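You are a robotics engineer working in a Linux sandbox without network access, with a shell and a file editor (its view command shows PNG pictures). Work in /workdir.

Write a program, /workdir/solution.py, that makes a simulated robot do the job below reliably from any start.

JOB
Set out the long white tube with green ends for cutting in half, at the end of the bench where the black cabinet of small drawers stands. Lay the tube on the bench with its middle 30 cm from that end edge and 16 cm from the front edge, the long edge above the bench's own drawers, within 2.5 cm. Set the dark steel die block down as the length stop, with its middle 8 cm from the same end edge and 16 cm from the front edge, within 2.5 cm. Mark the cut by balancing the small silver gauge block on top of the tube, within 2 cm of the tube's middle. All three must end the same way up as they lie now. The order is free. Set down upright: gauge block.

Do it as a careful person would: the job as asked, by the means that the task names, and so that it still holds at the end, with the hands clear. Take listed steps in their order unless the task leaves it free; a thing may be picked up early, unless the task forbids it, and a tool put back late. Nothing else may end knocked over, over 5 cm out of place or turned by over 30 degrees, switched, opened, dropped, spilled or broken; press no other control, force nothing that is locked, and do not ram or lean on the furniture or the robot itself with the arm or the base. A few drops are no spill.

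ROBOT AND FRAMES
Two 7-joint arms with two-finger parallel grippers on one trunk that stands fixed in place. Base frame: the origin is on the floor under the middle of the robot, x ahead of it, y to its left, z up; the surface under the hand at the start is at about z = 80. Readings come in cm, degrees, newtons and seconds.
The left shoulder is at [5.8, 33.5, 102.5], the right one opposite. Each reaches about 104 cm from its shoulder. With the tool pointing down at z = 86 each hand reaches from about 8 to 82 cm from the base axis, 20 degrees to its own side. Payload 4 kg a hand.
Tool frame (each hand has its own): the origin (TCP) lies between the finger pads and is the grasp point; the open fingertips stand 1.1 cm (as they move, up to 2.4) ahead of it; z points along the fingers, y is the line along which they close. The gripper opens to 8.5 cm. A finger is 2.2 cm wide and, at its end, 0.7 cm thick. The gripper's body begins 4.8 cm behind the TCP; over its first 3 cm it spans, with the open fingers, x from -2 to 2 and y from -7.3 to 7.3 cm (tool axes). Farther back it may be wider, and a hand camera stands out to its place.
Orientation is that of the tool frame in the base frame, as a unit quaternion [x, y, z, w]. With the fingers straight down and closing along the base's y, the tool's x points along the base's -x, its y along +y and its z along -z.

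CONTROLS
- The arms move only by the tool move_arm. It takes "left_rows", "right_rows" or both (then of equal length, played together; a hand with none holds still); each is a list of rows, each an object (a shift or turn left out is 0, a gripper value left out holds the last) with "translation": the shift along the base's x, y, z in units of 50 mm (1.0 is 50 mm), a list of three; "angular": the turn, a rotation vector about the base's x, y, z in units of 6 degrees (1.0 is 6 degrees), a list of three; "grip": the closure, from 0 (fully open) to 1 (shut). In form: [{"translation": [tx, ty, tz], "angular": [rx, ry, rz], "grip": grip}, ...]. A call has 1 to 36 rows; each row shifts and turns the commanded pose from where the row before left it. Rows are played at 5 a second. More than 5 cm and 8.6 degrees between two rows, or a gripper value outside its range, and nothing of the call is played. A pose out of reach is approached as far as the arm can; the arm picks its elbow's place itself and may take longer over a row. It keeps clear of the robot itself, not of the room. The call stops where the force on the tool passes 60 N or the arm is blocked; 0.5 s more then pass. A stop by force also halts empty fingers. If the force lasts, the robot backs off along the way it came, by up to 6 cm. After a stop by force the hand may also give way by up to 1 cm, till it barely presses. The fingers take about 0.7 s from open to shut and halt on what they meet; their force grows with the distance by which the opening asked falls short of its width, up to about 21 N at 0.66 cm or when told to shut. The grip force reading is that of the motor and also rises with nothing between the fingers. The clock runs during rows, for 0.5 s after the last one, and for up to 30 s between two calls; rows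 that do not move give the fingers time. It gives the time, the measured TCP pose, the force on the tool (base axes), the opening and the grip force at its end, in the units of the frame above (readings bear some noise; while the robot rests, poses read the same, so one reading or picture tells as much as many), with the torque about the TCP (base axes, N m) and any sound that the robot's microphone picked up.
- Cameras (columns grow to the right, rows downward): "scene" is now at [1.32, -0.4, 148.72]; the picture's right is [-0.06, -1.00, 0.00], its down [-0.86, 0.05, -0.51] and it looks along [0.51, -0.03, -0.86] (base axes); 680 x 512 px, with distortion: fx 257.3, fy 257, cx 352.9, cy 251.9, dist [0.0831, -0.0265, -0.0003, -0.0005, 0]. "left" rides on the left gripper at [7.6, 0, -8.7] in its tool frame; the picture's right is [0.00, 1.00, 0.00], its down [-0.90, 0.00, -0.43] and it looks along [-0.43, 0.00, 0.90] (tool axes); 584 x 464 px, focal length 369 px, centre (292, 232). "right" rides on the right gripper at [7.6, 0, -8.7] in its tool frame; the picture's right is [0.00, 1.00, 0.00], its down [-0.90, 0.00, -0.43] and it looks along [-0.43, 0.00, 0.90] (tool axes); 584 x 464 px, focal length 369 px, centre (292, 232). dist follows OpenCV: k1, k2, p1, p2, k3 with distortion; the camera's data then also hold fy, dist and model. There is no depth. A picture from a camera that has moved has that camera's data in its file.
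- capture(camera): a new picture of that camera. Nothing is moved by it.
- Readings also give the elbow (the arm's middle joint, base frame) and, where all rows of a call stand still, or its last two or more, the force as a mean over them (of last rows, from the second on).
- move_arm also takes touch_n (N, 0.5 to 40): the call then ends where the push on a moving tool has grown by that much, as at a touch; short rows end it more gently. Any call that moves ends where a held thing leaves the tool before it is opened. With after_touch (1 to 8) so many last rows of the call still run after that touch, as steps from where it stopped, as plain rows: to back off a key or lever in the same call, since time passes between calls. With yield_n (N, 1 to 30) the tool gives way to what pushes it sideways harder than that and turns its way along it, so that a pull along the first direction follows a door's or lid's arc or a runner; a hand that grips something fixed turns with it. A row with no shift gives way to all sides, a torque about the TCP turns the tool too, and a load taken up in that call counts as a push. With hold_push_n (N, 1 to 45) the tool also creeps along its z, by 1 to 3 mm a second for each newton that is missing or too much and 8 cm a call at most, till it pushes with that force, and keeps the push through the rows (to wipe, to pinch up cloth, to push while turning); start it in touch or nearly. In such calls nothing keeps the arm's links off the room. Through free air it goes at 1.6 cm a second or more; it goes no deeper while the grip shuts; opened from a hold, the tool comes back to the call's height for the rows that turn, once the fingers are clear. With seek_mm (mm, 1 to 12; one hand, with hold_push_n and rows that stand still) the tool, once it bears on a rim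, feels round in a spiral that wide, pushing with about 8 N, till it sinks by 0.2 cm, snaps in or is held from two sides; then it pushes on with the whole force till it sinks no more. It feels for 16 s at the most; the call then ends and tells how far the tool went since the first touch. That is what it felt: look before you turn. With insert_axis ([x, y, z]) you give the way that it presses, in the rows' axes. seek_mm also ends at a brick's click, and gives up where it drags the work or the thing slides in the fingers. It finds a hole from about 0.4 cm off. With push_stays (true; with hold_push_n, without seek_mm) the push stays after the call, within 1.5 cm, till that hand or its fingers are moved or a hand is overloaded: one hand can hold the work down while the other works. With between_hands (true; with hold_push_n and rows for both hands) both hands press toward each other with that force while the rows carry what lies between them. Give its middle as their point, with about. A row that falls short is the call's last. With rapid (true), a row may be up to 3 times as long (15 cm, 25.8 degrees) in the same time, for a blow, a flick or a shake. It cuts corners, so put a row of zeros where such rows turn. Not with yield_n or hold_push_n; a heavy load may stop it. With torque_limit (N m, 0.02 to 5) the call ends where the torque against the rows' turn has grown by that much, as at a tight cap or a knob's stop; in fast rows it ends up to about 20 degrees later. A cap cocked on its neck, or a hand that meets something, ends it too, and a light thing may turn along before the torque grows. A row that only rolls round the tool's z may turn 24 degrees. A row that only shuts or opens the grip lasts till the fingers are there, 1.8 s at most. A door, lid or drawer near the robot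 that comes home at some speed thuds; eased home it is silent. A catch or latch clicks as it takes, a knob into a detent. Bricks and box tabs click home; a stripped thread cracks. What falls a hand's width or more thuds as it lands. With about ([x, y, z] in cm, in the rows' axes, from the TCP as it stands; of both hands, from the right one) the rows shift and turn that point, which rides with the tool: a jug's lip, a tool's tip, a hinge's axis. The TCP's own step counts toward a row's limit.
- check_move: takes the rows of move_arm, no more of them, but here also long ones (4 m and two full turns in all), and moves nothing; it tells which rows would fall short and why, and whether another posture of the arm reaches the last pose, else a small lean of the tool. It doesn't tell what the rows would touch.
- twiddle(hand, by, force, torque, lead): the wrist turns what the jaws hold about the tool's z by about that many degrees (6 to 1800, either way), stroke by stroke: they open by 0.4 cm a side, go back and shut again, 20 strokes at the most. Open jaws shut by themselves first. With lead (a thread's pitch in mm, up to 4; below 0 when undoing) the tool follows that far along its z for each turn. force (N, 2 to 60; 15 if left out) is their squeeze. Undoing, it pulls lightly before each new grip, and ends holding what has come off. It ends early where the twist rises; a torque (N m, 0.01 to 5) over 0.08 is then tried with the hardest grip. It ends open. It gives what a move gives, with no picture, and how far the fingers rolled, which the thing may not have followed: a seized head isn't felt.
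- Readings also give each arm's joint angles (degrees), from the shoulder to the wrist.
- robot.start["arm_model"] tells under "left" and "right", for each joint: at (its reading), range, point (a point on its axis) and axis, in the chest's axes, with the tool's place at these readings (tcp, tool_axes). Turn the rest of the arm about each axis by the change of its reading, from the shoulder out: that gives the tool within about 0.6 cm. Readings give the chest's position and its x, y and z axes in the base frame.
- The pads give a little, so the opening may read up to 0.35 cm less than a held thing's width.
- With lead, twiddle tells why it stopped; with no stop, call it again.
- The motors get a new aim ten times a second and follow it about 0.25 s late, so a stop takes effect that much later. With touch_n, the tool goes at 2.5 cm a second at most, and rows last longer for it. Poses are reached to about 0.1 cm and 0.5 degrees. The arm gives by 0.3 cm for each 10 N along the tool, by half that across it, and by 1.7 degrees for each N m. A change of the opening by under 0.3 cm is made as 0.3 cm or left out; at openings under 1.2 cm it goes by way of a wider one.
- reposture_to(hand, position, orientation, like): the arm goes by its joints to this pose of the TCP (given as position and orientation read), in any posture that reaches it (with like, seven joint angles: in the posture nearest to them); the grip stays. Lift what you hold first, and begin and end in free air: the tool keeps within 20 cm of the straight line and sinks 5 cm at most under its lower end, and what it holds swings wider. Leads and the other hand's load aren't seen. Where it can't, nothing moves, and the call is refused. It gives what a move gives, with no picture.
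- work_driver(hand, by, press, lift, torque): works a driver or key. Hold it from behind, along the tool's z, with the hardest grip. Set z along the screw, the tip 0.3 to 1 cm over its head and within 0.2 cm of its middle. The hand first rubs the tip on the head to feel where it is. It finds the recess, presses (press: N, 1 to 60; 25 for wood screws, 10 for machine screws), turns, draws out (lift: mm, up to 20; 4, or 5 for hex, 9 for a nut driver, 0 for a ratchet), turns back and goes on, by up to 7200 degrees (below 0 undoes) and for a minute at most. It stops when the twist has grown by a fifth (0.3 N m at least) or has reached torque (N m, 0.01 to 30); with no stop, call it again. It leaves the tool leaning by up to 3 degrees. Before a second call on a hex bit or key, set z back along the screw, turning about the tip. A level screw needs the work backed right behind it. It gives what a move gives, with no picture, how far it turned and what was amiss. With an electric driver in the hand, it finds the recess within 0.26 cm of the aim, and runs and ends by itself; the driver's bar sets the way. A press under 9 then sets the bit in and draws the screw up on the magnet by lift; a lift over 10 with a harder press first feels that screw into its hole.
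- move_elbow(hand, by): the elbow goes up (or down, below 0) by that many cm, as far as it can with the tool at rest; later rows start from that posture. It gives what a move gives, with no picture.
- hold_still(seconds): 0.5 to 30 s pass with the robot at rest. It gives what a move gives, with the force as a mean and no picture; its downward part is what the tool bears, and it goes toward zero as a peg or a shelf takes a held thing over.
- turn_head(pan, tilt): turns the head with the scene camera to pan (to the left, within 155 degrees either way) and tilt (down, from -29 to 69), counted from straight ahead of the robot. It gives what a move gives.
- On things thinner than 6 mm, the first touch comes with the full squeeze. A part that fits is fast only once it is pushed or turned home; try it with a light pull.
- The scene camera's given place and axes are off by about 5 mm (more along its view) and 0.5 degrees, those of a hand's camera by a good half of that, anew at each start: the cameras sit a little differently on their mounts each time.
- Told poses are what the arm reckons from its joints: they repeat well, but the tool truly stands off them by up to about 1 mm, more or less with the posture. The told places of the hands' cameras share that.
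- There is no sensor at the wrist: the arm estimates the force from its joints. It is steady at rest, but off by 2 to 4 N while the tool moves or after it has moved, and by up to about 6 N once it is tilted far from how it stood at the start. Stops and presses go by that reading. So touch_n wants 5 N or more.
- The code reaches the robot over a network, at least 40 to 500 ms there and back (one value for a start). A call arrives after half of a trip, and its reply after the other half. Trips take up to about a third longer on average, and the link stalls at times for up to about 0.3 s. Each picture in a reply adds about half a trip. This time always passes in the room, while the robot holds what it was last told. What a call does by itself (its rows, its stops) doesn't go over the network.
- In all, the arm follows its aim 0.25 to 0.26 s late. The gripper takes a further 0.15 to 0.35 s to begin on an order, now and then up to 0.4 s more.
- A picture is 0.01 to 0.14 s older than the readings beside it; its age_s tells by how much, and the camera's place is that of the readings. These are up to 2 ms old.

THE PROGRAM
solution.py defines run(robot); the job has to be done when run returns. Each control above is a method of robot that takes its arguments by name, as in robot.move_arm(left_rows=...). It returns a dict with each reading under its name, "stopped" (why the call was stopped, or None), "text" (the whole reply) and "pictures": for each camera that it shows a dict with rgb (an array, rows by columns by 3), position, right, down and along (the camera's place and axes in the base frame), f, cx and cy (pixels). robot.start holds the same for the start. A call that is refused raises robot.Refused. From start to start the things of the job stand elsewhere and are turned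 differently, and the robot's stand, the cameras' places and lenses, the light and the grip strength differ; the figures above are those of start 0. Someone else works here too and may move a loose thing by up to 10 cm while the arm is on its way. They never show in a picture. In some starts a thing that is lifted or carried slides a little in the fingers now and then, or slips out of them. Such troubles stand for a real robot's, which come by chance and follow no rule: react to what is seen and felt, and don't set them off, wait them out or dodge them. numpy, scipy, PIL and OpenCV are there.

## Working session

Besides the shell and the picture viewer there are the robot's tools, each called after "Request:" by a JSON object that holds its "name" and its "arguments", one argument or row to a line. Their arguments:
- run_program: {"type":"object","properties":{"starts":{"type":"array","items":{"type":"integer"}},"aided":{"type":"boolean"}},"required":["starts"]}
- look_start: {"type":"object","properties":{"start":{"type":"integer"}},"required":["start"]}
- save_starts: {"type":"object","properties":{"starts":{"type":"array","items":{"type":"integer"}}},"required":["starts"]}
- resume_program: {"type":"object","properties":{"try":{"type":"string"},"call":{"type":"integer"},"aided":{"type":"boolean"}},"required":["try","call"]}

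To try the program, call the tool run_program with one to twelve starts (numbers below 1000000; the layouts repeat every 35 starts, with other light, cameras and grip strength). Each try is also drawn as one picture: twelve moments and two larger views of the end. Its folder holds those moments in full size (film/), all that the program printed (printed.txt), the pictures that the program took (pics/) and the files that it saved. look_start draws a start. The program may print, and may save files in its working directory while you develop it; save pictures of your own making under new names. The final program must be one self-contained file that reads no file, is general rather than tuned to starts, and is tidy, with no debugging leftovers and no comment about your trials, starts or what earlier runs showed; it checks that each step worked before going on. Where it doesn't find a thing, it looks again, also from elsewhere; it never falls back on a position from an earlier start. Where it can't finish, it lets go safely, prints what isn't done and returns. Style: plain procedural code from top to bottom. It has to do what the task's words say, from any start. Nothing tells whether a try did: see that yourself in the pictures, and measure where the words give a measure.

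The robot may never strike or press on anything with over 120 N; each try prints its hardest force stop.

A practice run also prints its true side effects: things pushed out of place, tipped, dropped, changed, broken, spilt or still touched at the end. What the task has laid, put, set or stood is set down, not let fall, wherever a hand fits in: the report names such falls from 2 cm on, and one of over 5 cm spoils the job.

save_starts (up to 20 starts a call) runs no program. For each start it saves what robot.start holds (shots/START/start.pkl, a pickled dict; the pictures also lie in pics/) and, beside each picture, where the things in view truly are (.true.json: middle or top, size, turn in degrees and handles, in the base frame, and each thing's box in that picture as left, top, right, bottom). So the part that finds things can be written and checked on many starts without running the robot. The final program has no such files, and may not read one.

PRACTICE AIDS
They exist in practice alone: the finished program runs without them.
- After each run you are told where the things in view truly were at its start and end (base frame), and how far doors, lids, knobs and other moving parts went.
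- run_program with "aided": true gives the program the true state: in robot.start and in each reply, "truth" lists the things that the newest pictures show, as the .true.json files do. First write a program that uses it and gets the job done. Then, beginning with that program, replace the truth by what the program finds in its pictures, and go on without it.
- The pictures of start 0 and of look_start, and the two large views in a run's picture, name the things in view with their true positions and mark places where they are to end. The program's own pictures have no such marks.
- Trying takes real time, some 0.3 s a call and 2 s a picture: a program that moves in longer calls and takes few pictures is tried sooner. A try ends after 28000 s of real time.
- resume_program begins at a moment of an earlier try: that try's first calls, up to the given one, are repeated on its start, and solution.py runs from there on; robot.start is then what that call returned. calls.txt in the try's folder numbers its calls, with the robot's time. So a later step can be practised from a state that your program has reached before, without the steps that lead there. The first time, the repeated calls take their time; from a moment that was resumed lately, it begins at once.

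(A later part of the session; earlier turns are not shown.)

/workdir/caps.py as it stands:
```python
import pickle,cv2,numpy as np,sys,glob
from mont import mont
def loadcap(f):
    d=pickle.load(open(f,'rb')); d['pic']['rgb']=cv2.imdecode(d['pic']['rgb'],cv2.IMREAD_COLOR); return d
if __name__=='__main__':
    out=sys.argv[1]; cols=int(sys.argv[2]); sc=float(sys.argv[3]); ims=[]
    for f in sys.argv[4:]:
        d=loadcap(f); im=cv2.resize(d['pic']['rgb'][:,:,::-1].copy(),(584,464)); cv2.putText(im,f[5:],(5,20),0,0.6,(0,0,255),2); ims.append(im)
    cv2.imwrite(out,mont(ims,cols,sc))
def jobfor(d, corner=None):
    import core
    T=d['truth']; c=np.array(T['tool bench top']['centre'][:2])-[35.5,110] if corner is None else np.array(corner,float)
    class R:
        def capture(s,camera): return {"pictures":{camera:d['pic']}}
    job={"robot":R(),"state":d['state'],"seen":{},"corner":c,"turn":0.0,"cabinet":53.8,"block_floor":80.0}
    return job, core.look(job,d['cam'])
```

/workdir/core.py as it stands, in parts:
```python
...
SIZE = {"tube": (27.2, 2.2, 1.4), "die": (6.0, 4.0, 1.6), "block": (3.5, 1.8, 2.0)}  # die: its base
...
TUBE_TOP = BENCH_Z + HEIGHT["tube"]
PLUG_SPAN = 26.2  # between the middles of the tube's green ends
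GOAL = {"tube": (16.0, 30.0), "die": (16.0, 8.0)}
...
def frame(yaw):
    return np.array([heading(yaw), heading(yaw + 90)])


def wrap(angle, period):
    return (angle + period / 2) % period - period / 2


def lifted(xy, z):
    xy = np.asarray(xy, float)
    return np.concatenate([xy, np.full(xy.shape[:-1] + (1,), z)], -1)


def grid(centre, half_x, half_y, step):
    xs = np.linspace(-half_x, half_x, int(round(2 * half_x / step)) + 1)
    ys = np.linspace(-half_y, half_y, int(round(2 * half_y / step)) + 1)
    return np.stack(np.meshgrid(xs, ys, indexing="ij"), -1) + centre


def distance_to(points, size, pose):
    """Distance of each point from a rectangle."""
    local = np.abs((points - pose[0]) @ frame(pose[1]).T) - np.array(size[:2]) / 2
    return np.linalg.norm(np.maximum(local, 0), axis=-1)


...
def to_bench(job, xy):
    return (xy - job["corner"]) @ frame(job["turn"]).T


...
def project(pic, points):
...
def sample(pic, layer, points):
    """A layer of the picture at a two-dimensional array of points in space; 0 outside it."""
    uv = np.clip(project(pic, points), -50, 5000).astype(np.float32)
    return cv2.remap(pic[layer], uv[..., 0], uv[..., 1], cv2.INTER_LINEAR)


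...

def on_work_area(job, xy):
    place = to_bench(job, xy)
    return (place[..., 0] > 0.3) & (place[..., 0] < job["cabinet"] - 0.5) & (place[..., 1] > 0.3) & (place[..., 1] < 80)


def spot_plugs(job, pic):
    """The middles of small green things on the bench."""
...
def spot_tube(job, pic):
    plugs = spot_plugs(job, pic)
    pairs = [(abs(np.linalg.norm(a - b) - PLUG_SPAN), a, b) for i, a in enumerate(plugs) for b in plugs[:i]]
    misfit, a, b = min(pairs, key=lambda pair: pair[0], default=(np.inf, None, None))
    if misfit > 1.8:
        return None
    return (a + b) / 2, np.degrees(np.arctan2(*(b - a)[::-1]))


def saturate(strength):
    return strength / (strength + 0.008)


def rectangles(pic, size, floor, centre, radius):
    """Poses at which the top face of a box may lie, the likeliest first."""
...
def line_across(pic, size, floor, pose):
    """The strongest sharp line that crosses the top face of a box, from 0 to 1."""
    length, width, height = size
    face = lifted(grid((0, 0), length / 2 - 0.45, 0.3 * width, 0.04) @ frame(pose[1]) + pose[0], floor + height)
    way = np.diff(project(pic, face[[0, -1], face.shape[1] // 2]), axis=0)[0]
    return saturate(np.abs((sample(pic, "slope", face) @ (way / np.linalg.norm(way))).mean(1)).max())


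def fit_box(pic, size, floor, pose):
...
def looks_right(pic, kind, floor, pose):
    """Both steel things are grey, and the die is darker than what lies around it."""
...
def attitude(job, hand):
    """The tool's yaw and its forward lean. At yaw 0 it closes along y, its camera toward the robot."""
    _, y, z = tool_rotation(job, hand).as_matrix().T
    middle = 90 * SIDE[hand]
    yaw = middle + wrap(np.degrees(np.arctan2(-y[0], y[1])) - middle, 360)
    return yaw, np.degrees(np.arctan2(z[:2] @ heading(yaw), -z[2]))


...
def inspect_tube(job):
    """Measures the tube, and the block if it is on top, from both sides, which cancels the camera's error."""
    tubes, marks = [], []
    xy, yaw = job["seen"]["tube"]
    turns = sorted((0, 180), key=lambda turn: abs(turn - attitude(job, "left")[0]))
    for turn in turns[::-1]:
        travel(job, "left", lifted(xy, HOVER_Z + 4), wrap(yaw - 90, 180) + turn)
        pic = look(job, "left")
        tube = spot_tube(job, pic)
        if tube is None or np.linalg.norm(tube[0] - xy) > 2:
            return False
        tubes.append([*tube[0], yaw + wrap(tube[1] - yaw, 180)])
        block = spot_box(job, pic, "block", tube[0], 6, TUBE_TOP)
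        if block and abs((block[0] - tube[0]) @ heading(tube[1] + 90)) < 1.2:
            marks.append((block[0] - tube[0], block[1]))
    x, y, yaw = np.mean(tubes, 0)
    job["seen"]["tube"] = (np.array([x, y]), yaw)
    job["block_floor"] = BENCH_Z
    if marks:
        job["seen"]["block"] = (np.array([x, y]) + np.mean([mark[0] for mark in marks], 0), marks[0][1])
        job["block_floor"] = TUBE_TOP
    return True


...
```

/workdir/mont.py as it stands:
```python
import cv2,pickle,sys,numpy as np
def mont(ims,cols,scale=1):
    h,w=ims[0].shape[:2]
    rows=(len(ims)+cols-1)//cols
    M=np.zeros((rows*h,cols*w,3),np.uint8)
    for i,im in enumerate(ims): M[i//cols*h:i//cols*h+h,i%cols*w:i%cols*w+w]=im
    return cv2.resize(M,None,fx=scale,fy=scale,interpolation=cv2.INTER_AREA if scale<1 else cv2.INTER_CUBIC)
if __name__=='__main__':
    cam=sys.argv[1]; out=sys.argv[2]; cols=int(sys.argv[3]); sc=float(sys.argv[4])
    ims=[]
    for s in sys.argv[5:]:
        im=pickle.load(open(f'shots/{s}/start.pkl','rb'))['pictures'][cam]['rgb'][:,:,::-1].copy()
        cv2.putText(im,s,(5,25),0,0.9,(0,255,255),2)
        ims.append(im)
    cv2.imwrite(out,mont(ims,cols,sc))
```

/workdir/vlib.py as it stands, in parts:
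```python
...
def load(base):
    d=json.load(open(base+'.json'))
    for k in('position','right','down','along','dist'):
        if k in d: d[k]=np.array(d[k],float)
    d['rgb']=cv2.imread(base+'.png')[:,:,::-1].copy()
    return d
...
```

```bash
cd /workdir && python3 - <<'EOF'
from caps import *
d=loadcap('runs/007_start3/cap_056.pkl')
print(d['truth']['tool bench'])
import json
for t in json.load(open('shots/3/pics/000_scene.true.json'))['things']:
    if 'bench' in t['name']: print(t)
EOF
head -12 runs/007_start3/printed.txt
```

```text
{'name': 'tool bench', 'top': [60.5, 85.0, 80.0], 'size': [216.0, 69.0], 'yaw': 90.0}
{'name': 'tool bench', 'top': [60.5, 85.0, 80.0], 'size': [216.0, 69.0], 'yaw': 90.0}
   TRUE shipping tube [72.2, -1.7, 80.7] 90.0 tilt 0 [80.0, 81.4]
   TRUE crimp die [51.5, -22.0, 81.9] -147.0 tilt 0 [80.0, 83.8]
   TRUE gauge block [50.2, 28.0, 81.0] 135.0 tilt 0 [80.0, 82.0]
#1 t=2.3 left n=8  [35.97, 42.0, 108.05] w 8.51 gf 0.1 F [-0.5, -1.5, 0.3]  
#2 t=4.2 right n=6  [35.92, -41.99, 107.99] w 8.51 gf 0.1 F [1.0, 1.4, -2.0]  
  >#4 spot_corner (array([ 23.35140484, -24.83436172]), np.float64(0.25))
  >#4 spot_cabinet 54.900000000000006
#5 t=8.2 right n=9  [36.33, -12.87, 102.93] w 8.51 gf 0.1 F [-0.3, -2.2, -0.1]  
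  >#6 spot_corner (array([ 25.07983452, -24.5707916 ]), np.float64(0.25))
#7 t=9.8 right n=4  [50.0, -10.45, 102.99] w 8.51 gf 0.1 F [-1.3, 1.4, -0.5]  
  >#8 spot_box die [ 51.6  -21.65] 33.0 err [0.1  0.35] 0.0 score 0.92
#9 t=11.9 right n=4  [55.06, 2.51, 102.96] w 8.51 gf 0.1 F [-0.5, 0.8, -1.7]  
```

```bash
cd /workdir && sed -i "s/np.array(T\['tool bench top'\]\['centre'\]\[:2\])/np.array(T['tool bench']['top'][:2])/" caps.py && python3 - <<'EOF'
from caps import *
import core
d=loadcap('runs/007_start3/cap_056.pkl')
job,pic=jobfor(d)
print(job['corner'])
pl=core.spot_plugs(job,pic); print(pl, np.linalg.norm(pl[0]-pl[1]) if len(pl)>1 else None)
print(core.spot_tube(job,pic))
print(d['truth']['shipping tube'])
print(pic['position'],pic['f'],pic['along'])
print(pic['rgb'][205,46:84])
EOF
```

```text
[ 25. -25.]
[array([40.63648649, 19.59391892]), array([40.88246753, -8.38311688])] 27.978117144357224
(array([40.75947701,  5.60540102]), np.float64(90.50374574087805))
{'name': 'shipping tube', 'centre': [41.2, 5.4, 80.7], 'size': [27.2, 2.2, 1.4], 'yaw': 91.0, 'tilt': 0, 'foot_top_z': [80.0, 81.4]}
[ 49.2    5.31 101.24] 368.8 [-0.4378  0.0055 -0.8991]
[[170 162 150]
 [169 162 148]
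 [164 157 145]
 [166 163 149]
 [162 182 153]
 [ 83 141  89]
 [ 34 126  61]
 [ 22 136  63]
 [ 17 136  62]
 [ 20 137  65]
 [ 25 140  67]
 [ 23 140  65]
 [ 21 139  64]
 [ 25 140  64]
 [ 28 129  61]
 [ 54 125  74]
 [113 155 117]
 [ 82 112  83]
 [ 88 112  87]
 [ 79  93  73]
 [ 79  88  72]
 [ 83  90  75]
 [ 86  90  77]
 [ 88  90  79]
 [ 86  89  77]
 [ 87  89  81]
 [ 86  88  80]
 [ 83  84  76]
 [ 81  84  75]
 [ 85  85  79]
 [ 99  96  93]
 [105 101  95]
 [ 92  87  83]
 [ 90  86  81]
 [ 84  79  74]
 [113 107 100]
 [193 184 174]
 [186 179 166]]
```

```bash
cd /workdir && python3 - <<'EOF'
from caps import *
import core
for f in sorted(glob.glob('runs/007*/cap_*.pkl')+glob.glob('runs/006*/cap_*.pkl')):
    d=loadcap(f)
    if 'tool bench' not in d['truth'] or 'shipping tube' not in d['truth']: continue
    job,pic=jobfor(d)
    pl=core.spot_plugs(job,pic)
    if len(pl)>=2:
        t=d['truth']['shipping tube']
        print(f[5:],d['cam'],len(pl),'span %.2f'%np.linalg.norm(pl[0]-pl[1]),'camz %.1f'%pic['position'][2],((pl[0]+pl[1])/2-t['centre'][:2]).round(2))
EOF
```

```text
006_start0/cap_008.pkl right 4 span 6.98 camz 111.8 [-21.43 -25.15]
006_start0/cap_010.pkl right 2 span 26.57 camz 111.7 [-0.11  0.37]
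006_start0/cap_032.pkl right 2 span 26.54 camz 109.4 [-0.01  0.35]
006_start0/cap_035.pkl left 2 span 27.21 camz 101.3 [0.41 0.18]
006_start0/cap_045.pkl left 2 span 26.90 camz 111.6 [0.37 0.18]
006_start0/cap_063.pkl left 2 span 26.94 camz 111.7 [0.43 0.18]
006_start22/cap_004.pkl scene 2 span 26.37 camz 148.9 [-0.75  0.79]
006_start22/cap_024.pkl right 2 span 26.49 camz 109.4 [-0.31  0.19]
006_start22/cap_044.pkl right 2 span 26.68 camz 109.5 [-0.15  0.07]
006_start22/cap_046.pkl right 2 span 26.87 camz 95.0 [-0.11  0.1 ]
006_start22/cap_053.pkl right 2 span 26.71 camz 109.4 [-0.18  0.05]
006_start22/cap_055.pkl right 2 span 27.00 camz 101.1 [-0.07  0.02]
006_start22/cap_064.pkl right 2 span 26.79 camz 111.6 [-0.13  0.05]
006_start22/cap_066.pkl right 2 span 27.07 camz 101.2 [-0.05  0.05]
006_start22/cap_076.pkl right 2 span 26.77 camz 111.7 [-0.07  0.04]
006_start22/cap_094.pkl right 2 span 26.82 camz 111.7 [-0.18 -0.02]
006_start22/cap_096.pkl right 2 span 27.03 camz 101.2 [-0.1   0.04]
006_start22/cap_100.pkl right 2 span 26.79 camz 111.6 [-0.13 -0.02]
006_start22/cap_102.pkl right 2 span 27.07 camz 101.2 [-0.08  0.03]
006_start22/cap_106.pkl right 2 span 26.81 camz 111.7 [-0.13 -0.04]
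006_start22/cap_108.pkl right 2 span 27.03 camz 101.2 [-0.08  0.06]
006_start22/cap_112.pkl right 2 span 26.81 camz 111.7 [-0.12 -0.01]
006_start22/cap_114.pkl right 2 span 27.08 camz 101.2 [-0.05  0.04]
006_start22/cap_118.pkl right 2 span 26.80 camz 111.7 [-0.12 -0.02]
006_start22/cap_120.pkl right 2 span 27.02 camz 101.2 [-0.1   0.01]
006_start22/cap_124.pkl right 2 span 26.81 camz 111.7 [-0.12 -0.04]
006_start22/cap_126.pkl right 2 span 27.01 camz 101.2 [-0.08  0.04]
006_start22/cap_130.pkl right 2 span 26.80 camz 111.7 [-0.09 -0.01]
006_start22/cap_132.pkl right 2 span 27.04 camz 101.2 [-0.1   0.02]
006_start22/cap_136.pkl right 2 span 26.80 camz 111.7 [-0.1  -0.02]
006_start22/cap_138.pkl right 2 span 27.05 camz 101.2 [-0.09  0.03]
006_start22/cap_142.pkl right 2 span 26.82 camz 111.7 [-0.11 -0.05]
006_start22/cap_144.pkl right 2 span 27.03 camz 101.2 [-0.09  0.03]
007_start22/cap_004.pkl scene 2 span 26.33 camz 148.9 [-0.73  0.77]
007_start22/cap_028.pkl right 2 span 26.65 camz 109.5 [-0.13  0.08]
007_start22/cap_030.pkl right 2 span 26.86 camz 95.1 [-0.13  0.1 ]
007_start22/cap_037.pkl right 2 span 26.74 camz 109.4 [-0.11  0.07]
007_start22/cap_039.pkl right 2 span 27.02 camz 101.2 [-0.01  0.09]
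007_start22/cap_050.pkl right 2 span 26.82 camz 111.7 [-0.14 -0.03]
007_start22/cap_053.pkl left 2 span 27.49 camz 101.3 [0.16 0.05]
007_start22/cap_055.pkl left 2 span 27.43 camz 101.3 [-0.47 -0.17]
007_start22/cap_058.pkl scene 2 span 26.49 camz 148.9 [-0.45  0.68]
007_start22/cap_064.pkl scene 2 span 26.49 camz 148.9 [-0.43  0.67]
007_start22/cap_071.pkl left 2 span 27.46 camz 101.2 [-0.47 -0.15]
007_start22/cap_073.pkl left 2 span 27.49 camz 101.2 [0.16 0.05]
007_start22/cap_078.pkl right 2 span 26.81 camz 111.8 [-0.13 -0.01]
007_start22/cap_081.pkl left 2 span 27.49 camz 101.2 [0.16 0.05]
007_start22/cap_083.pkl left 2 span 27.44 camz 101.3 [-0.45 -0.17]
007_start3/cap_010.pkl right 2 span 26.45 camz 109.3 [-0.1   0.33]
007_start3/cap_032.pkl right 2 span 26.51 camz 109.4 [0.02 0.3 ]
007_start3/cap_034.pkl right 2 span 26.70 camz 95.3 [0.13 0.29]
007_start3/cap_041.pkl right 2 span 26.59 camz 109.4 [0.04 0.24]
007_start3/cap_043.pkl right 2 span 26.75 camz 101.2 [0.11 0.24]
007_start3/cap_054.pkl left 2 span 27.44 camz 111.8 [ 0.38 -0.12]
007_start3/cap_056.pkl left 2 span 27.98 camz 101.2 [-0.44  0.21]
007_start3/cap_062.pkl left 2 span 27.45 camz 111.8 [ 0.34 -0.11]
007_start3/cap_064.pkl left 2 span 28.05 camz 101.1 [-0.47  0.24]
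007_start3/cap_070.pkl left 2 span 27.44 camz 111.8 [ 0.34 -0.18]
007_start3/cap_072.pkl left 2 span 28.00 camz 101.4 [-0.45  0.21]
007_start3/cap_078.pkl left 2 span 27.45 camz 111.8 [ 0.36 -0.11]
007_start3/cap_080.pkl left 2 span 28.02 camz 101.1 [-0.43  0.19]
007_start8/cap_010.pkl right 2 span 26.62 camz 109.3 [0.13 0.22]
007_start8/cap_028.pkl right 2 span 26.66 camz 109.4 [0.19 0.21]
007_start8/cap_030.pkl right 2 span 26.90 camz 95.2 [0.19 0.19]
007_start8/cap_037.pkl right 2 span 26.64 camz 109.3 [0.09 0.15]
007_start8/cap_039.pkl right 2 span 27.01 camz 101.2 [0.2  0.09]
007_start8/cap_050.pkl right 2 span 26.69 camz 111.6 [0.07 0.2 ]
007_start8/cap_053.pkl left 2 span 26.63 camz 101.3 [ 0.04 -0.07]
007_start8/cap_055.pkl left 2 span 26.60 camz 101.1 [-0.26  0.33]
007_start8/cap_058.pkl scene 2 span 27.11 camz 148.9 [ 0.27 -0.34]
007_start8/cap_071.pkl left 2 span 26.60 camz 101.2 [-0.23  0.33]
007_start8/cap_073.pkl left 2 span 26.62 camz 101.3 [ 0.05 -0.07]
007_start8/cap_078.pkl right 2 span 26.70 camz 111.7 [0.15 0.19]
007_start8/cap_081.pkl left 2 span 26.57 camz 101.2 [ 0.05 -0.04]
007_start8/cap_083.pkl left 2 span 26.54 camz 101.2 [-0.26  0.29]
```

```bash
cd /workdir && python3 - <<'EOF'
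import re
s=open('core.py').read()
s=s.replace("PLUG_SPAN = 26.2  # between the middles of the tube's green ends","PLUG_SPAN = 26.9  # between the tube's green ends, as they appear from above")
s=s.replace("if misfit > 1.8:","if misfit > 2.5:")
s=s.replace('''def on_work_area(job, xy):
    place = to_bench(job, xy)
    return (place[..., 0] > 0.3) & (place[..., 0] < job["cabinet"] - 0.5) & (place[..., 1] > 0.3) & (place[..., 1] < 80)''','''def on_work_area(job, xy):
    place = to_bench(job, xy)
    return ((place > 1.2) & (place < (job["cabinet"] - 0.5, 80))).all(-1)''')
s=s.replace('''    turns = sorted((0, 180), key=lambda turn: abs(turn - attitude(job, "left")[0]))
    for turn in turns[::-1]:''','''    for turn in (180, 0):''')
open('core.py','w').write(s)
EOF
cat > ev_on.py <<'EOF'
from caps import *
import core
for f in sorted(sum([glob.glob(f'runs/{p}/cap_*.pkl') for p in sys.argv[1:]],[])):
    d=loadcap(f)
    if d['cam']!='left' or abs(d['pic']['position'][2]-101.2)>0.6: continue
    job,pic=jobfor(d)
    tube=core.spot_tube(job,pic)
    if tube is None: print(f,'no tube'); continue
    job['seen']['tube']=tube
    fits=[]
    for pose in core.rectangles(pic,core.SIZE['block'],81.4,tube[0],6)[:30]:
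        if core.looks_right(pic,'block',81.4,pose):
            sc,pose=core.fit_box(pic,core.SIZE['block'],81.4,pose)
            fits.append((sc,core.line_across(pic,core.SIZE['block'],81.4,pose),pose))
            if len(fits)==8: break
    fits.sort(key=lambda t:-(t[0]-max(0,t[1]-0.55)))
    b=d['truth']['gauge block']
    print(f[5:],'ON ' if b['centre'][2]>82 else 'off',' | '.join('%.2f l%.2f d%s'%(a,l,(p[0]-tube[0]).round(1)) for a,l,p in fits[:3]))
EOF
python3 ev_on.py '007*' '006_start0'
```

```text
006_start0/cap_035.pkl off 0.66 l0.92 d[-0.8 -3.9] | 0.66 l0.93 d[-0.9 -1.7] | 0.64 l0.94 d[-0.9 -0.2]
007_start22/cap_053.pkl off 0.70 l0.92 d[ 2.  -3.3] | 0.69 l0.93 d[ 1.1 -4. ] | 0.68 l0.93 d[ 1.1 -4. ]
007_start22/cap_055.pkl off 0.70 l0.79 d[-0.1 -0.9] | 0.68 l0.90 d[-0.5 -5.3] | 0.66 l0.87 d[-0.5 -3.2]
007_start22/cap_071.pkl ON  0.72 l0.14 d[-0.2  0.6] | 0.76 l0.92 d[-0.8 -2.8] | 0.69 l0.90 d[-0.4 -3.3]
007_start22/cap_073.pkl ON  0.64 l0.53 d[0.8 2.4] | 0.70 l0.92 d[ 1.1 -2.9] | 0.68 l0.91 d[ 2.  -3.2]
007_start22/cap_081.pkl ON  0.70 l0.18 d[-0.   0.6] | 0.58 l0.71 d[1.6 0.5] | 0.66 l0.83 d[1.1 2.4]
007_start22/cap_083.pkl ON  0.73 l0.20 d[-0.2  0.6] | 0.77 l0.91 d[-0.8 -2.8] | 0.69 l0.90 d[ 0.  -5.3]
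007_start3/cap_056.pkl off 0.78 l0.94 d[1.  1.9] | 0.74 l0.94 d[ 2.1 -1.3] | 0.75 l0.94 d[ 2.1 -3.2]
007_start3/cap_064.pkl off 0.78 l0.95 d[1.  1.8] | 0.74 l0.95 d[ 2.1 -3.2] | 0.71 l0.94 d[ 2.1 -1.2]
007_start3/cap_072.pkl off 0.75 l0.95 d[0.9 1.8] | 0.74 l0.94 d[ 2.1 -5.6] | 0.74 l0.94 d[ 2.1 -3.2]
007_start3/cap_080.pkl off 0.77 l0.94 d[ 2.1 -3.2] | 0.73 l0.93 d[ 2.1 -1. ] | 0.73 l0.95 d[1.  2.1]
007_start8/cap_053.pkl off 0.67 l0.92 d[ 2.  -3.2] | 0.67 l0.92 d[ 2.  -1.1] | 0.66 l0.92 d[ 1.2 -6.2]
007_start8/cap_055.pkl off 0.70 l0.89 d[ 0.1 -5.2] | 0.67 l0.91 d[-0.5 -3.1] | 0.69 l0.93 d[-0.7 -4.2]
007_start8/cap_071.pkl ON  0.78 l0.32 d[-0.2  0.3] | 0.67 l0.84 d[ 0.1 -3.2] | 0.71 l0.89 d[ 0.1 -5.2]
007_start8/cap_073.pkl ON  0.72 l0.26 d[0.1 0.3] | 0.65 l0.59 d[1.7 0.3] | 0.62 l0.65 d[1.6 0.3]
007_start8/cap_081.pkl ON  0.74 l0.14 d[0.1 0.3] | 0.67 l0.63 d[1.5 0.3] | 0.67 l0.63 d[1.5 0.3]
007_start8/cap_083.pkl ON  0.77 l0.34 d[-0.1  0.3] | 0.70 l0.90 d[ 0.1 -5.2] | 0.68 l0.89 d[ 0.2 -3. ]
```

```bash
cd /workdir && python3 - <<'EOF'
from caps import *
ims=[]
for f in ['007_start22/cap_071','007_start22/cap_073','007_start22/cap_081','007_start22/cap_055','007_start8/cap_071','007_start8/cap_073']:
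    d=loadcap(f'runs/{f}.pkl'); im=d['pic']['rgb'][130:290,170:410,::-1]
    ims.append(cv2.resize(im,None,fx=2.2,fy=2.2,interpolation=cv2.INTER_CUBIC))
cv2.imwrite('view/a.png',mont(ims,3,1))
EOF
```

```text
(no output)
```

View /workdir/view/a.png

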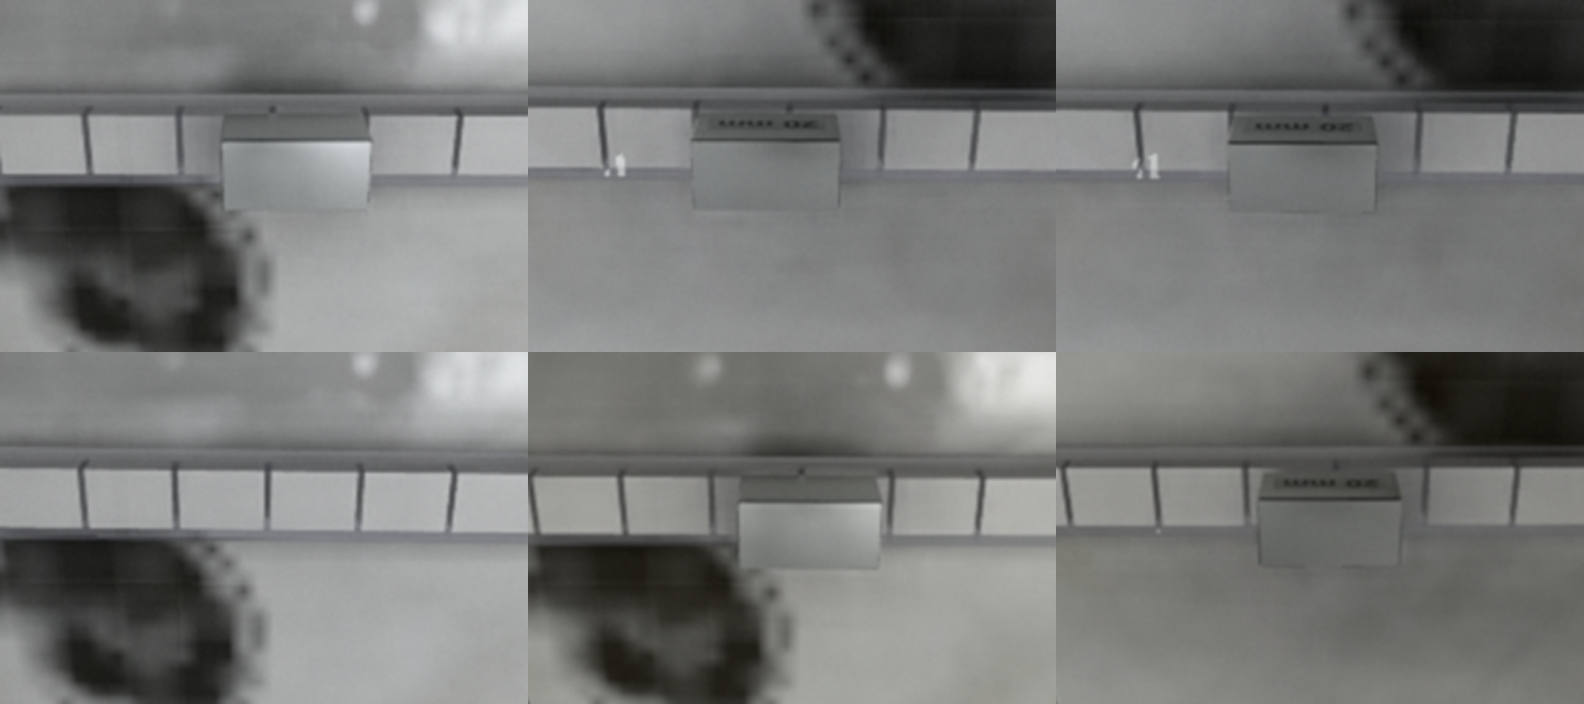

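```bash
cd /workdir && cat > ev_on.py <<'EOF'
from caps import *
import core,time
B=core.SIZE['block']
for f in sorted(sum([glob.glob(f'runs/{p}/cap_*.pkl') for p in sys.argv[1:]],[])):
    d=loadcap(f)
    if d['cam']!='left' or abs(d['pic']['position'][2]-101.2)>0.6: continue
    job,pic=jobfor(d)
    tube=core.spot_tube(job,pic)
    if tube is None: print(f,'no tube'); continue
    job['seen']['tube']=tube
    fits=[]; t0=time.time()
    for i,pose in enumerate(core.rectangles(pic,B,81.4,tube[0],6)):
        if core.distance_to(pose[0],core.SIZE['tube'],tube)>0: continue
        if core.looks_right(pic,'block',81.4,pose):
            sc,pose=core.fit_box(pic,B,81.4,pose)
            fits.append((sc,core.line_across(pic,B,81.4,pose),pose,i,len(fits)))
    fits.sort(key=lambda t:-(t[0]-max(0,t[1]-0.55)))
    b=d['truth']['gauge block']
    print(f[5:],'ON ' if b['centre'][2]>82 else 'off',len(fits),'%.1fs'%(time.time()-t0),' | '.join('%.2f l%.2f d%s y%d #%d/%d'%(a,l,(p[0]-tube[0]).round(1),p[1],i,j) for a,l,p,i,j in fits[:3]))
EOF
python3 ev_on.py '007*' '006_start0'
```

```text
006_start0/cap_035.pkl off 15 0.2s 0.63 l0.85 d[0. 1.] y-2 #16/2 | 0.63 l0.86 d[ 0.  -3.2] y1 #24/8 | 0.32 l0.46 d[1.  1.7] y18 #44/14
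007_start22/cap_053.pkl off 15 0.2s 0.37 l0.19 d[-0.6  2.4] y83 #40/13 | 0.64 l0.85 d[-0.   3.1] y1 #16/8 | 0.62 l0.85 d[-0.1 -5.5] y179 #19/11
007_start22/cap_055.pkl off 23 0.3s 0.52 l0.57 d[ 0.4 -3.9] y95 #32/20 | 0.55 l0.63 d[ 1.1 -3.3] y83 #26/18 | 0.70 l0.79 d[-0.1 -0.9] y2 #3/3
007_start22/cap_071.pkl ON  28 0.3s 0.72 l0.14 d[-0.2  0.6] y92 #6/6 | 0.49 l0.54 d[ 0.7 -0.2] y-1 #49/26 | 0.52 l0.61 d[ 0.4 -3.9] y94 #21/14
007_start22/cap_073.pkl ON  17 0.2s 0.68 l0.14 d[-0.   0.5] y89 #9/4 | 0.64 l0.53 d[0.8 2.4] y92 #5/1 | 0.60 l0.49 d[ 0.7 -0.6] y90 #15/7
007_start22/cap_081.pkl ON  17 0.2s 0.70 l0.18 d[-0.   0.6] y88 #4/0 | 0.59 l0.48 d[0.8 0.5] y87 #29/11 | 0.47 l0.29 d[-0.7 -0.3] y2 #41/13
007_start22/cap_083.pkl ON  26 0.3s 0.73 l0.20 d[-0.2  0.6] y92 #5/5 | 0.49 l0.24 d[0.7 1.4] y-1 #44/23 | 0.53 l0.63 d[ 1.1 -4.6] y82 #21/13
007_start3/cap_056.pkl off 15 0.2s 0.52 l0.36 d[-0.2  1.7] y98 #39/8 | 0.39 l0.59 d[-0.9  1.8] y162 #65/13 | 0.68 l0.90 d[0.1 3.1] y4 #17/2
007_start3/cap_064.pkl off 15 0.2s 0.37 l0.45 d[-1.3  4.5] y10 #59/9 | 0.68 l0.87 d[0.1 3. ] y177 #19/5 | 0.51 l0.73 d[0.1 1.7] y94 #45/8
007_start3/cap_072.pkl off 20 0.3s 0.52 l0.31 d[-0.2  1.7] y98 #44/10 | 0.39 l0.54 d[-0.9 -2.8] y162 #69/13 | 0.64 l0.81 d[0.1 3.2] y173 #24/8
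007_start3/cap_080.pkl off 17 0.2s 0.39 l0.53 d[-0.9 -1.7] y20 #61/9 | 0.35 l0.39 d[-1.2 -0.3] y164 #70/14 | 0.40 l0.63 d[-1.1  3.8] y167 #58/8
007_start8/cap_053.pkl off 13 0.2s 0.60 l0.80 d[-0.  -0.8] y-2 #12/3 | 0.59 l0.83 d[-0.   1.2] y0 #13/4 | 0.58 l0.82 d[ 0.  -5.2] y6 #9/0
007_start8/cap_055.pkl off 19 0.2s 0.54 l0.53 d[ 0.6 -2.5] y82 #33/17 | 0.51 l0.50 d[ 0.4 -4.1] y96 #25/15 | 0.66 l0.81 d[-0.1 -0.9] y3 #10/9
007_start8/cap_071.pkl ON  26 0.3s 0.78 l0.32 d[-0.2  0.3] y92 #0/0 | 0.62 l0.24 d[-0.7  0.3] y94 #16/10 | 0.61 l0.25 d[-1.2  0.3] y92 #19/13
007_start8/cap_073.pkl ON  13 0.2s 0.72 l0.26 d[0.1 0.3] y89 #5/1 | 0.52 l0.48 d[ 0.7 -0.1] y91 #21/8 | 0.45 l0.47 d[-0.8  1.1] y-1 #40/11
007_start8/cap_081.pkl ON  12 0.2s 0.74 l0.14 d[0.1 0.3] y89 #6/0 | 0.53 l0.57 d[ 0.5 -0.4] y95 #20/7 | 0.47 l0.31 d[-0.9 -0.6] y0 #39/9
007_start8/cap_083.pkl ON  22 0.3s 0.77 l0.34 d[-0.1  0.3] y92 #1/1 | 0.63 l0.19 d[-0.7  0.3] y95 #21/11 | 0.51 l0.56 d[ 0.4 -4.4] y84 #24/13
```

```bash
cd /workdir && cat > ev_line.py <<'EOF'
from caps import *
import core,time,json
from core import *
B=core.SIZE['block']
def lines(pic,size,floor,pose,m=0.4):
    length,width,height=size
    face=lifted(grid((0,0),length/2-m,width/2-m,0.04)@frame(pose[1])+pose[0],floor+height)
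    sl=sample(pic,'slope',face); out=[]
    for ax,ends in ((1,face[[0,-1],face.shape[1]//2]),(0,face[face.shape[0]//2,[0,-1]])):
        way=np.diff(project(pic,ends),axis=0)[0]
        out.append(saturate(np.abs((sl@(way/np.linalg.norm(way))).mean(ax)).max()))
    return out
def one(tag,job,pic,b,floor,radius):
    c=np.array(b['centre'][:2]); fits=[]
    for pose in core.rectangles(pic,B,floor,c,radius)[:60]:
        if on_work_area(job,pose[0]) and core.looks_right(pic,'block',floor,pose):
            sc,pose=core.fit_box(pic,B,floor,pose)
            fits.append((sc,*lines(pic,B,floor,pose),np.linalg.norm(pose[0]-c),pose))
    if not fits: print(tag,'none'); return
    pen=lambda t:t[0]-max(0,max(t[1],t[2])-0.45)
    good=[t for t in fits if t[3]<1.3 and abs(wrap(t[4][1]-b['yaw'],180))<10]
    g=max(good,key=lambda t:t[0]) if good else None
    bad=[t for t in fits if g is None or np.linalg.norm(t[4][0]-g[4][0])>0.4 or abs(wrap(t[4][1]-g[4][1],180))>10]
    w=max(bad,key=pen) if bad else None
    f=lambda t:'-' if t is None else '%.2f (%.2f la %.2f lb %.2f d %.1f)'%(pen(t),*t[:4])
    print(tag,'z%.0f'%pic['position'][2],'floor',floor,'TRUE',f(g),'FALSE',f(w))
if sys.argv[1]=='starts':
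    for s in range(35):
        st=pickle.load(open(f'shots/{s}/start.pkl','rb')); T={}
        for c in ['scene','left','right']:
            for t in json.load(open(f'shots/{s}/pics/000_{c}.true.json'))['things']: T.setdefault(t['name'],t)
        d={'pic':st['pictures']['left'],'cam':'left','state':st,'truth':T}
        job,pic=jobfor(d); one(f'start{s}',job,pic,T['gauge block'],80.0,14)
else:
  for f in sorted(sum([glob.glob(f'runs/{p}/cap_*.pkl') for p in sys.argv[1:]],[])):
    d=loadcap(f)
    if d['cam']=='scene' or 'gauge block' not in d['fresh']: continue
    job,pic=jobfor(d); b=d['truth']['gauge block']
    uv=project(pic,np.array(b['centre']))
    if not (25<uv[0]<560 and 25<uv[1]<440) or d['state'][d['cam']+'_width']<5: continue
    one(f[5:],job,pic,b,81.4 if b['centre'][2]>82 else 80.0,12)
EOF
python3 ev_line.py '007*' '006_start0'; python3 ev_line.py starts
```

```text
006_start0/cap_013.pkl z112 floor 80.0 TRUE 0.43 (0.81 la 0.83 lb 0.79 d 0.3) FALSE 0.37 (0.37 la 0.34 lb 0.37 d 7.7)
006_start0/cap_045.pkl z112 floor 80.0 TRUE 0.53 (0.91 la 0.66 lb 0.84 d 0.4) FALSE 0.37 (0.63 la 0.71 lb 0.61 d 14.1)
006_start0/cap_047.pkl z112 floor 80.0 TRUE 0.50 (0.78 la 0.58 lb 0.73 d 0.4) FALSE 0.40 (0.40 la 0.25 lb 0.26 d 9.3)
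006_start0/cap_049.pkl z97 floor 80.0 TRUE 0.81 (0.81 la 0.18 lb 0.19 d 0.4) FALSE 0.40 (0.40 la 0.30 lb 0.20 d 1.7)
006_start0/cap_057.pkl z99 floor 81.4 TRUE 0.88 (0.88 la 0.19 lb 0.29 d 0.4) FALSE 0.52 (0.52 la 0.43 lb 0.34 d 5.7)
006_start0/cap_060.pkl z112 floor 81.4 TRUE 0.37 (0.73 la 0.81 lb 0.74 d 0.2) FALSE 0.42 (0.62 la 0.64 lb 0.40 d 4.6)
006_start0/cap_063.pkl z112 floor 81.4 TRUE 0.58 (0.90 la 0.74 lb 0.77 d 0.3) FALSE 0.46 (0.67 la 0.66 lb 0.53 d 5.8)
006_start0/cap_065.pkl z99 floor 81.4 TRUE 0.87 (0.87 la 0.15 lb 0.13 d 0.4) FALSE 0.47 (0.54 la 0.38 lb 0.52 d 5.1)
007_start22/cap_013.pkl z112 floor 80.0 TRUE 0.57 (0.80 la 0.68 lb 0.60 d 0.6) FALSE 0.38 (0.38 la 0.32 lb 0.38 d 3.2)
007_start22/cap_050.pkl z112 floor 80.0 TRUE 0.44 (0.77 la 0.67 lb 0.78 d 0.5) FALSE 0.50 (0.50 la 0.29 lb 0.44 d 1.3)
007_start22/cap_057.pkl z112 floor 80.0 TRUE 0.45 (0.73 la 0.72 lb 0.60 d 0.6) FALSE 0.36 (0.36 la 0.25 lb 0.43 d 1.6)
007_start22/cap_060.pkl z97 floor 80.0 TRUE 0.83 (0.83 la 0.18 lb 0.11 d 0.5) FALSE 0.31 (0.31 la 0.19 lb 0.36 d 9.2)
007_start22/cap_071.pkl z101 floor 81.4 TRUE 0.71 (0.71 la 0.15 lb 0.22 d 0.5) FALSE 0.44 (0.54 la 0.55 lb 0.21 d 4.3)
007_start22/cap_073.pkl z101 floor 81.4 TRUE 0.68 (0.68 la 0.15 lb 0.15 d 0.2) FALSE 0.40 (0.58 la 0.57 lb 0.63 d 5.0)
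007_start22/cap_078.pkl z112 floor 81.4 TRUE 0.60 (0.87 la 0.67 lb 0.72 d 0.2) FALSE 0.47 (0.67 la 0.65 lb 0.45 d 4.7)
007_start22/cap_081.pkl z101 floor 81.4 TRUE 0.70 (0.70 la 0.18 lb 0.16 d 0.3) FALSE 0.40 (0.56 la 0.62 lb 0.53 d 4.7)
007_start22/cap_083.pkl z101 floor 81.4 TRUE 0.73 (0.73 la 0.20 lb 0.17 d 0.5) FALSE 0.54 (0.55 la 0.47 lb 0.43 d 4.3)
007_start3/cap_013.pkl z112 floor 80.0 TRUE 0.55 (0.89 la 0.64 lb 0.79 d 0.2) FALSE 0.43 (0.43 la 0.30 lb 0.36 d 3.1)
007_start3/cap_054.pkl z112 floor 80.0 TRUE 0.63 (0.84 la 0.66 lb 0.55 d 0.7) FALSE 0.44 (0.72 la 0.50 lb 0.73 d 1.3)
007_start3/cap_062.pkl z112 floor 80.0 TRUE 0.62 (0.87 la 0.70 lb 0.64 d 0.5) FALSE 0.44 (0.75 la 0.57 lb 0.76 d 1.3)
007_start3/cap_070.pkl z112 floor 80.0 TRUE 0.61 (0.87 la 0.71 lb 0.60 d 0.5) FALSE 0.48 (0.74 la 0.51 lb 0.71 d 1.3)
007_start3/cap_078.pkl z112 floor 80.0 TRUE 0.54 (0.84 la 0.75 lb 0.57 d 0.6) FALSE 0.42 (0.71 la 0.38 lb 0.74 d 1.3)
007_start8/cap_013.pkl z112 floor 80.0 TRUE 0.53 (0.76 la 0.68 lb 0.68 d 0.4) FALSE 0.36 (0.36 la 0.37 lb 0.11 d 3.6)
007_start8/cap_057.pkl z112 floor 80.0 TRUE 0.48 (0.75 la 0.73 lb 0.68 d 0.5) FALSE 0.39 (0.39 la 0.21 lb 0.26 d 11.5)
007_start8/cap_060.pkl z97 floor 80.0 TRUE 0.64 (0.79 la 0.61 lb 0.12 d 0.1) FALSE 0.41 (0.41 la 0.28 lb 0.15 d 3.1)
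007_start8/cap_071.pkl z101 floor 81.4 TRUE 0.77 (0.78 la 0.46 lb 0.15 d 0.5) FALSE 0.55 (0.59 la 0.49 lb 0.48 d 1.8)
007_start8/cap_073.pkl z101 floor 81.4 TRUE 0.51 (0.72 la 0.29 lb 0.67 d 0.3) FALSE 0.40 (0.55 la 0.60 lb 0.47 d 12.2)
007_start8/cap_076.pkl z112 floor 81.4 TRUE 0.35 (0.62 la 0.68 lb 0.72 d 0.1) FALSE 0.53 (0.69 la 0.60 lb 0.31 d 2.9)
007_start8/cap_078.pkl z112 floor 81.4 TRUE 0.60 (0.88 la 0.67 lb 0.72 d 0.2) FALSE 0.40 (0.58 la 0.63 lb 0.54 d 6.3)
007_start8/cap_081.pkl z101 floor 81.4 TRUE 0.73 (0.73 la 0.13 lb 0.43 d 0.2) FALSE 0.39 (0.48 la 0.50 lb 0.53 d 3.8)
007_start8/cap_083.pkl z101 floor 81.4 TRUE 0.73 (0.77 la 0.50 lb 0.17 d 0.5) FALSE 0.54 (0.61 la 0.51 lb 0.31 d 3.9)
start0 z116 floor 80.0 TRUE 0.60 (0.92 la 0.77 lb 0.63 d 0.4) FALSE 0.40 (0.40 la 0.33 lb 0.26 d 11.0)Traceback (most recent call last):
  File "/workdir/ev_line.py", line 33, in <module>
    job,pic=jobfor(d); one(f'start{s}',job,pic,T['gauge block'],80.0,14)
            ~~~~~~^^^
  File "/workdir/caps.py", line 12, in jobfor
    T=d['truth']; c=np.array(T['tool bench']['top'][:2])-[35.5,110] if corner is None else np.array(corner,float)
                             ~^^^^^^^^^^^^^^
KeyError: 'tool bench'
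```

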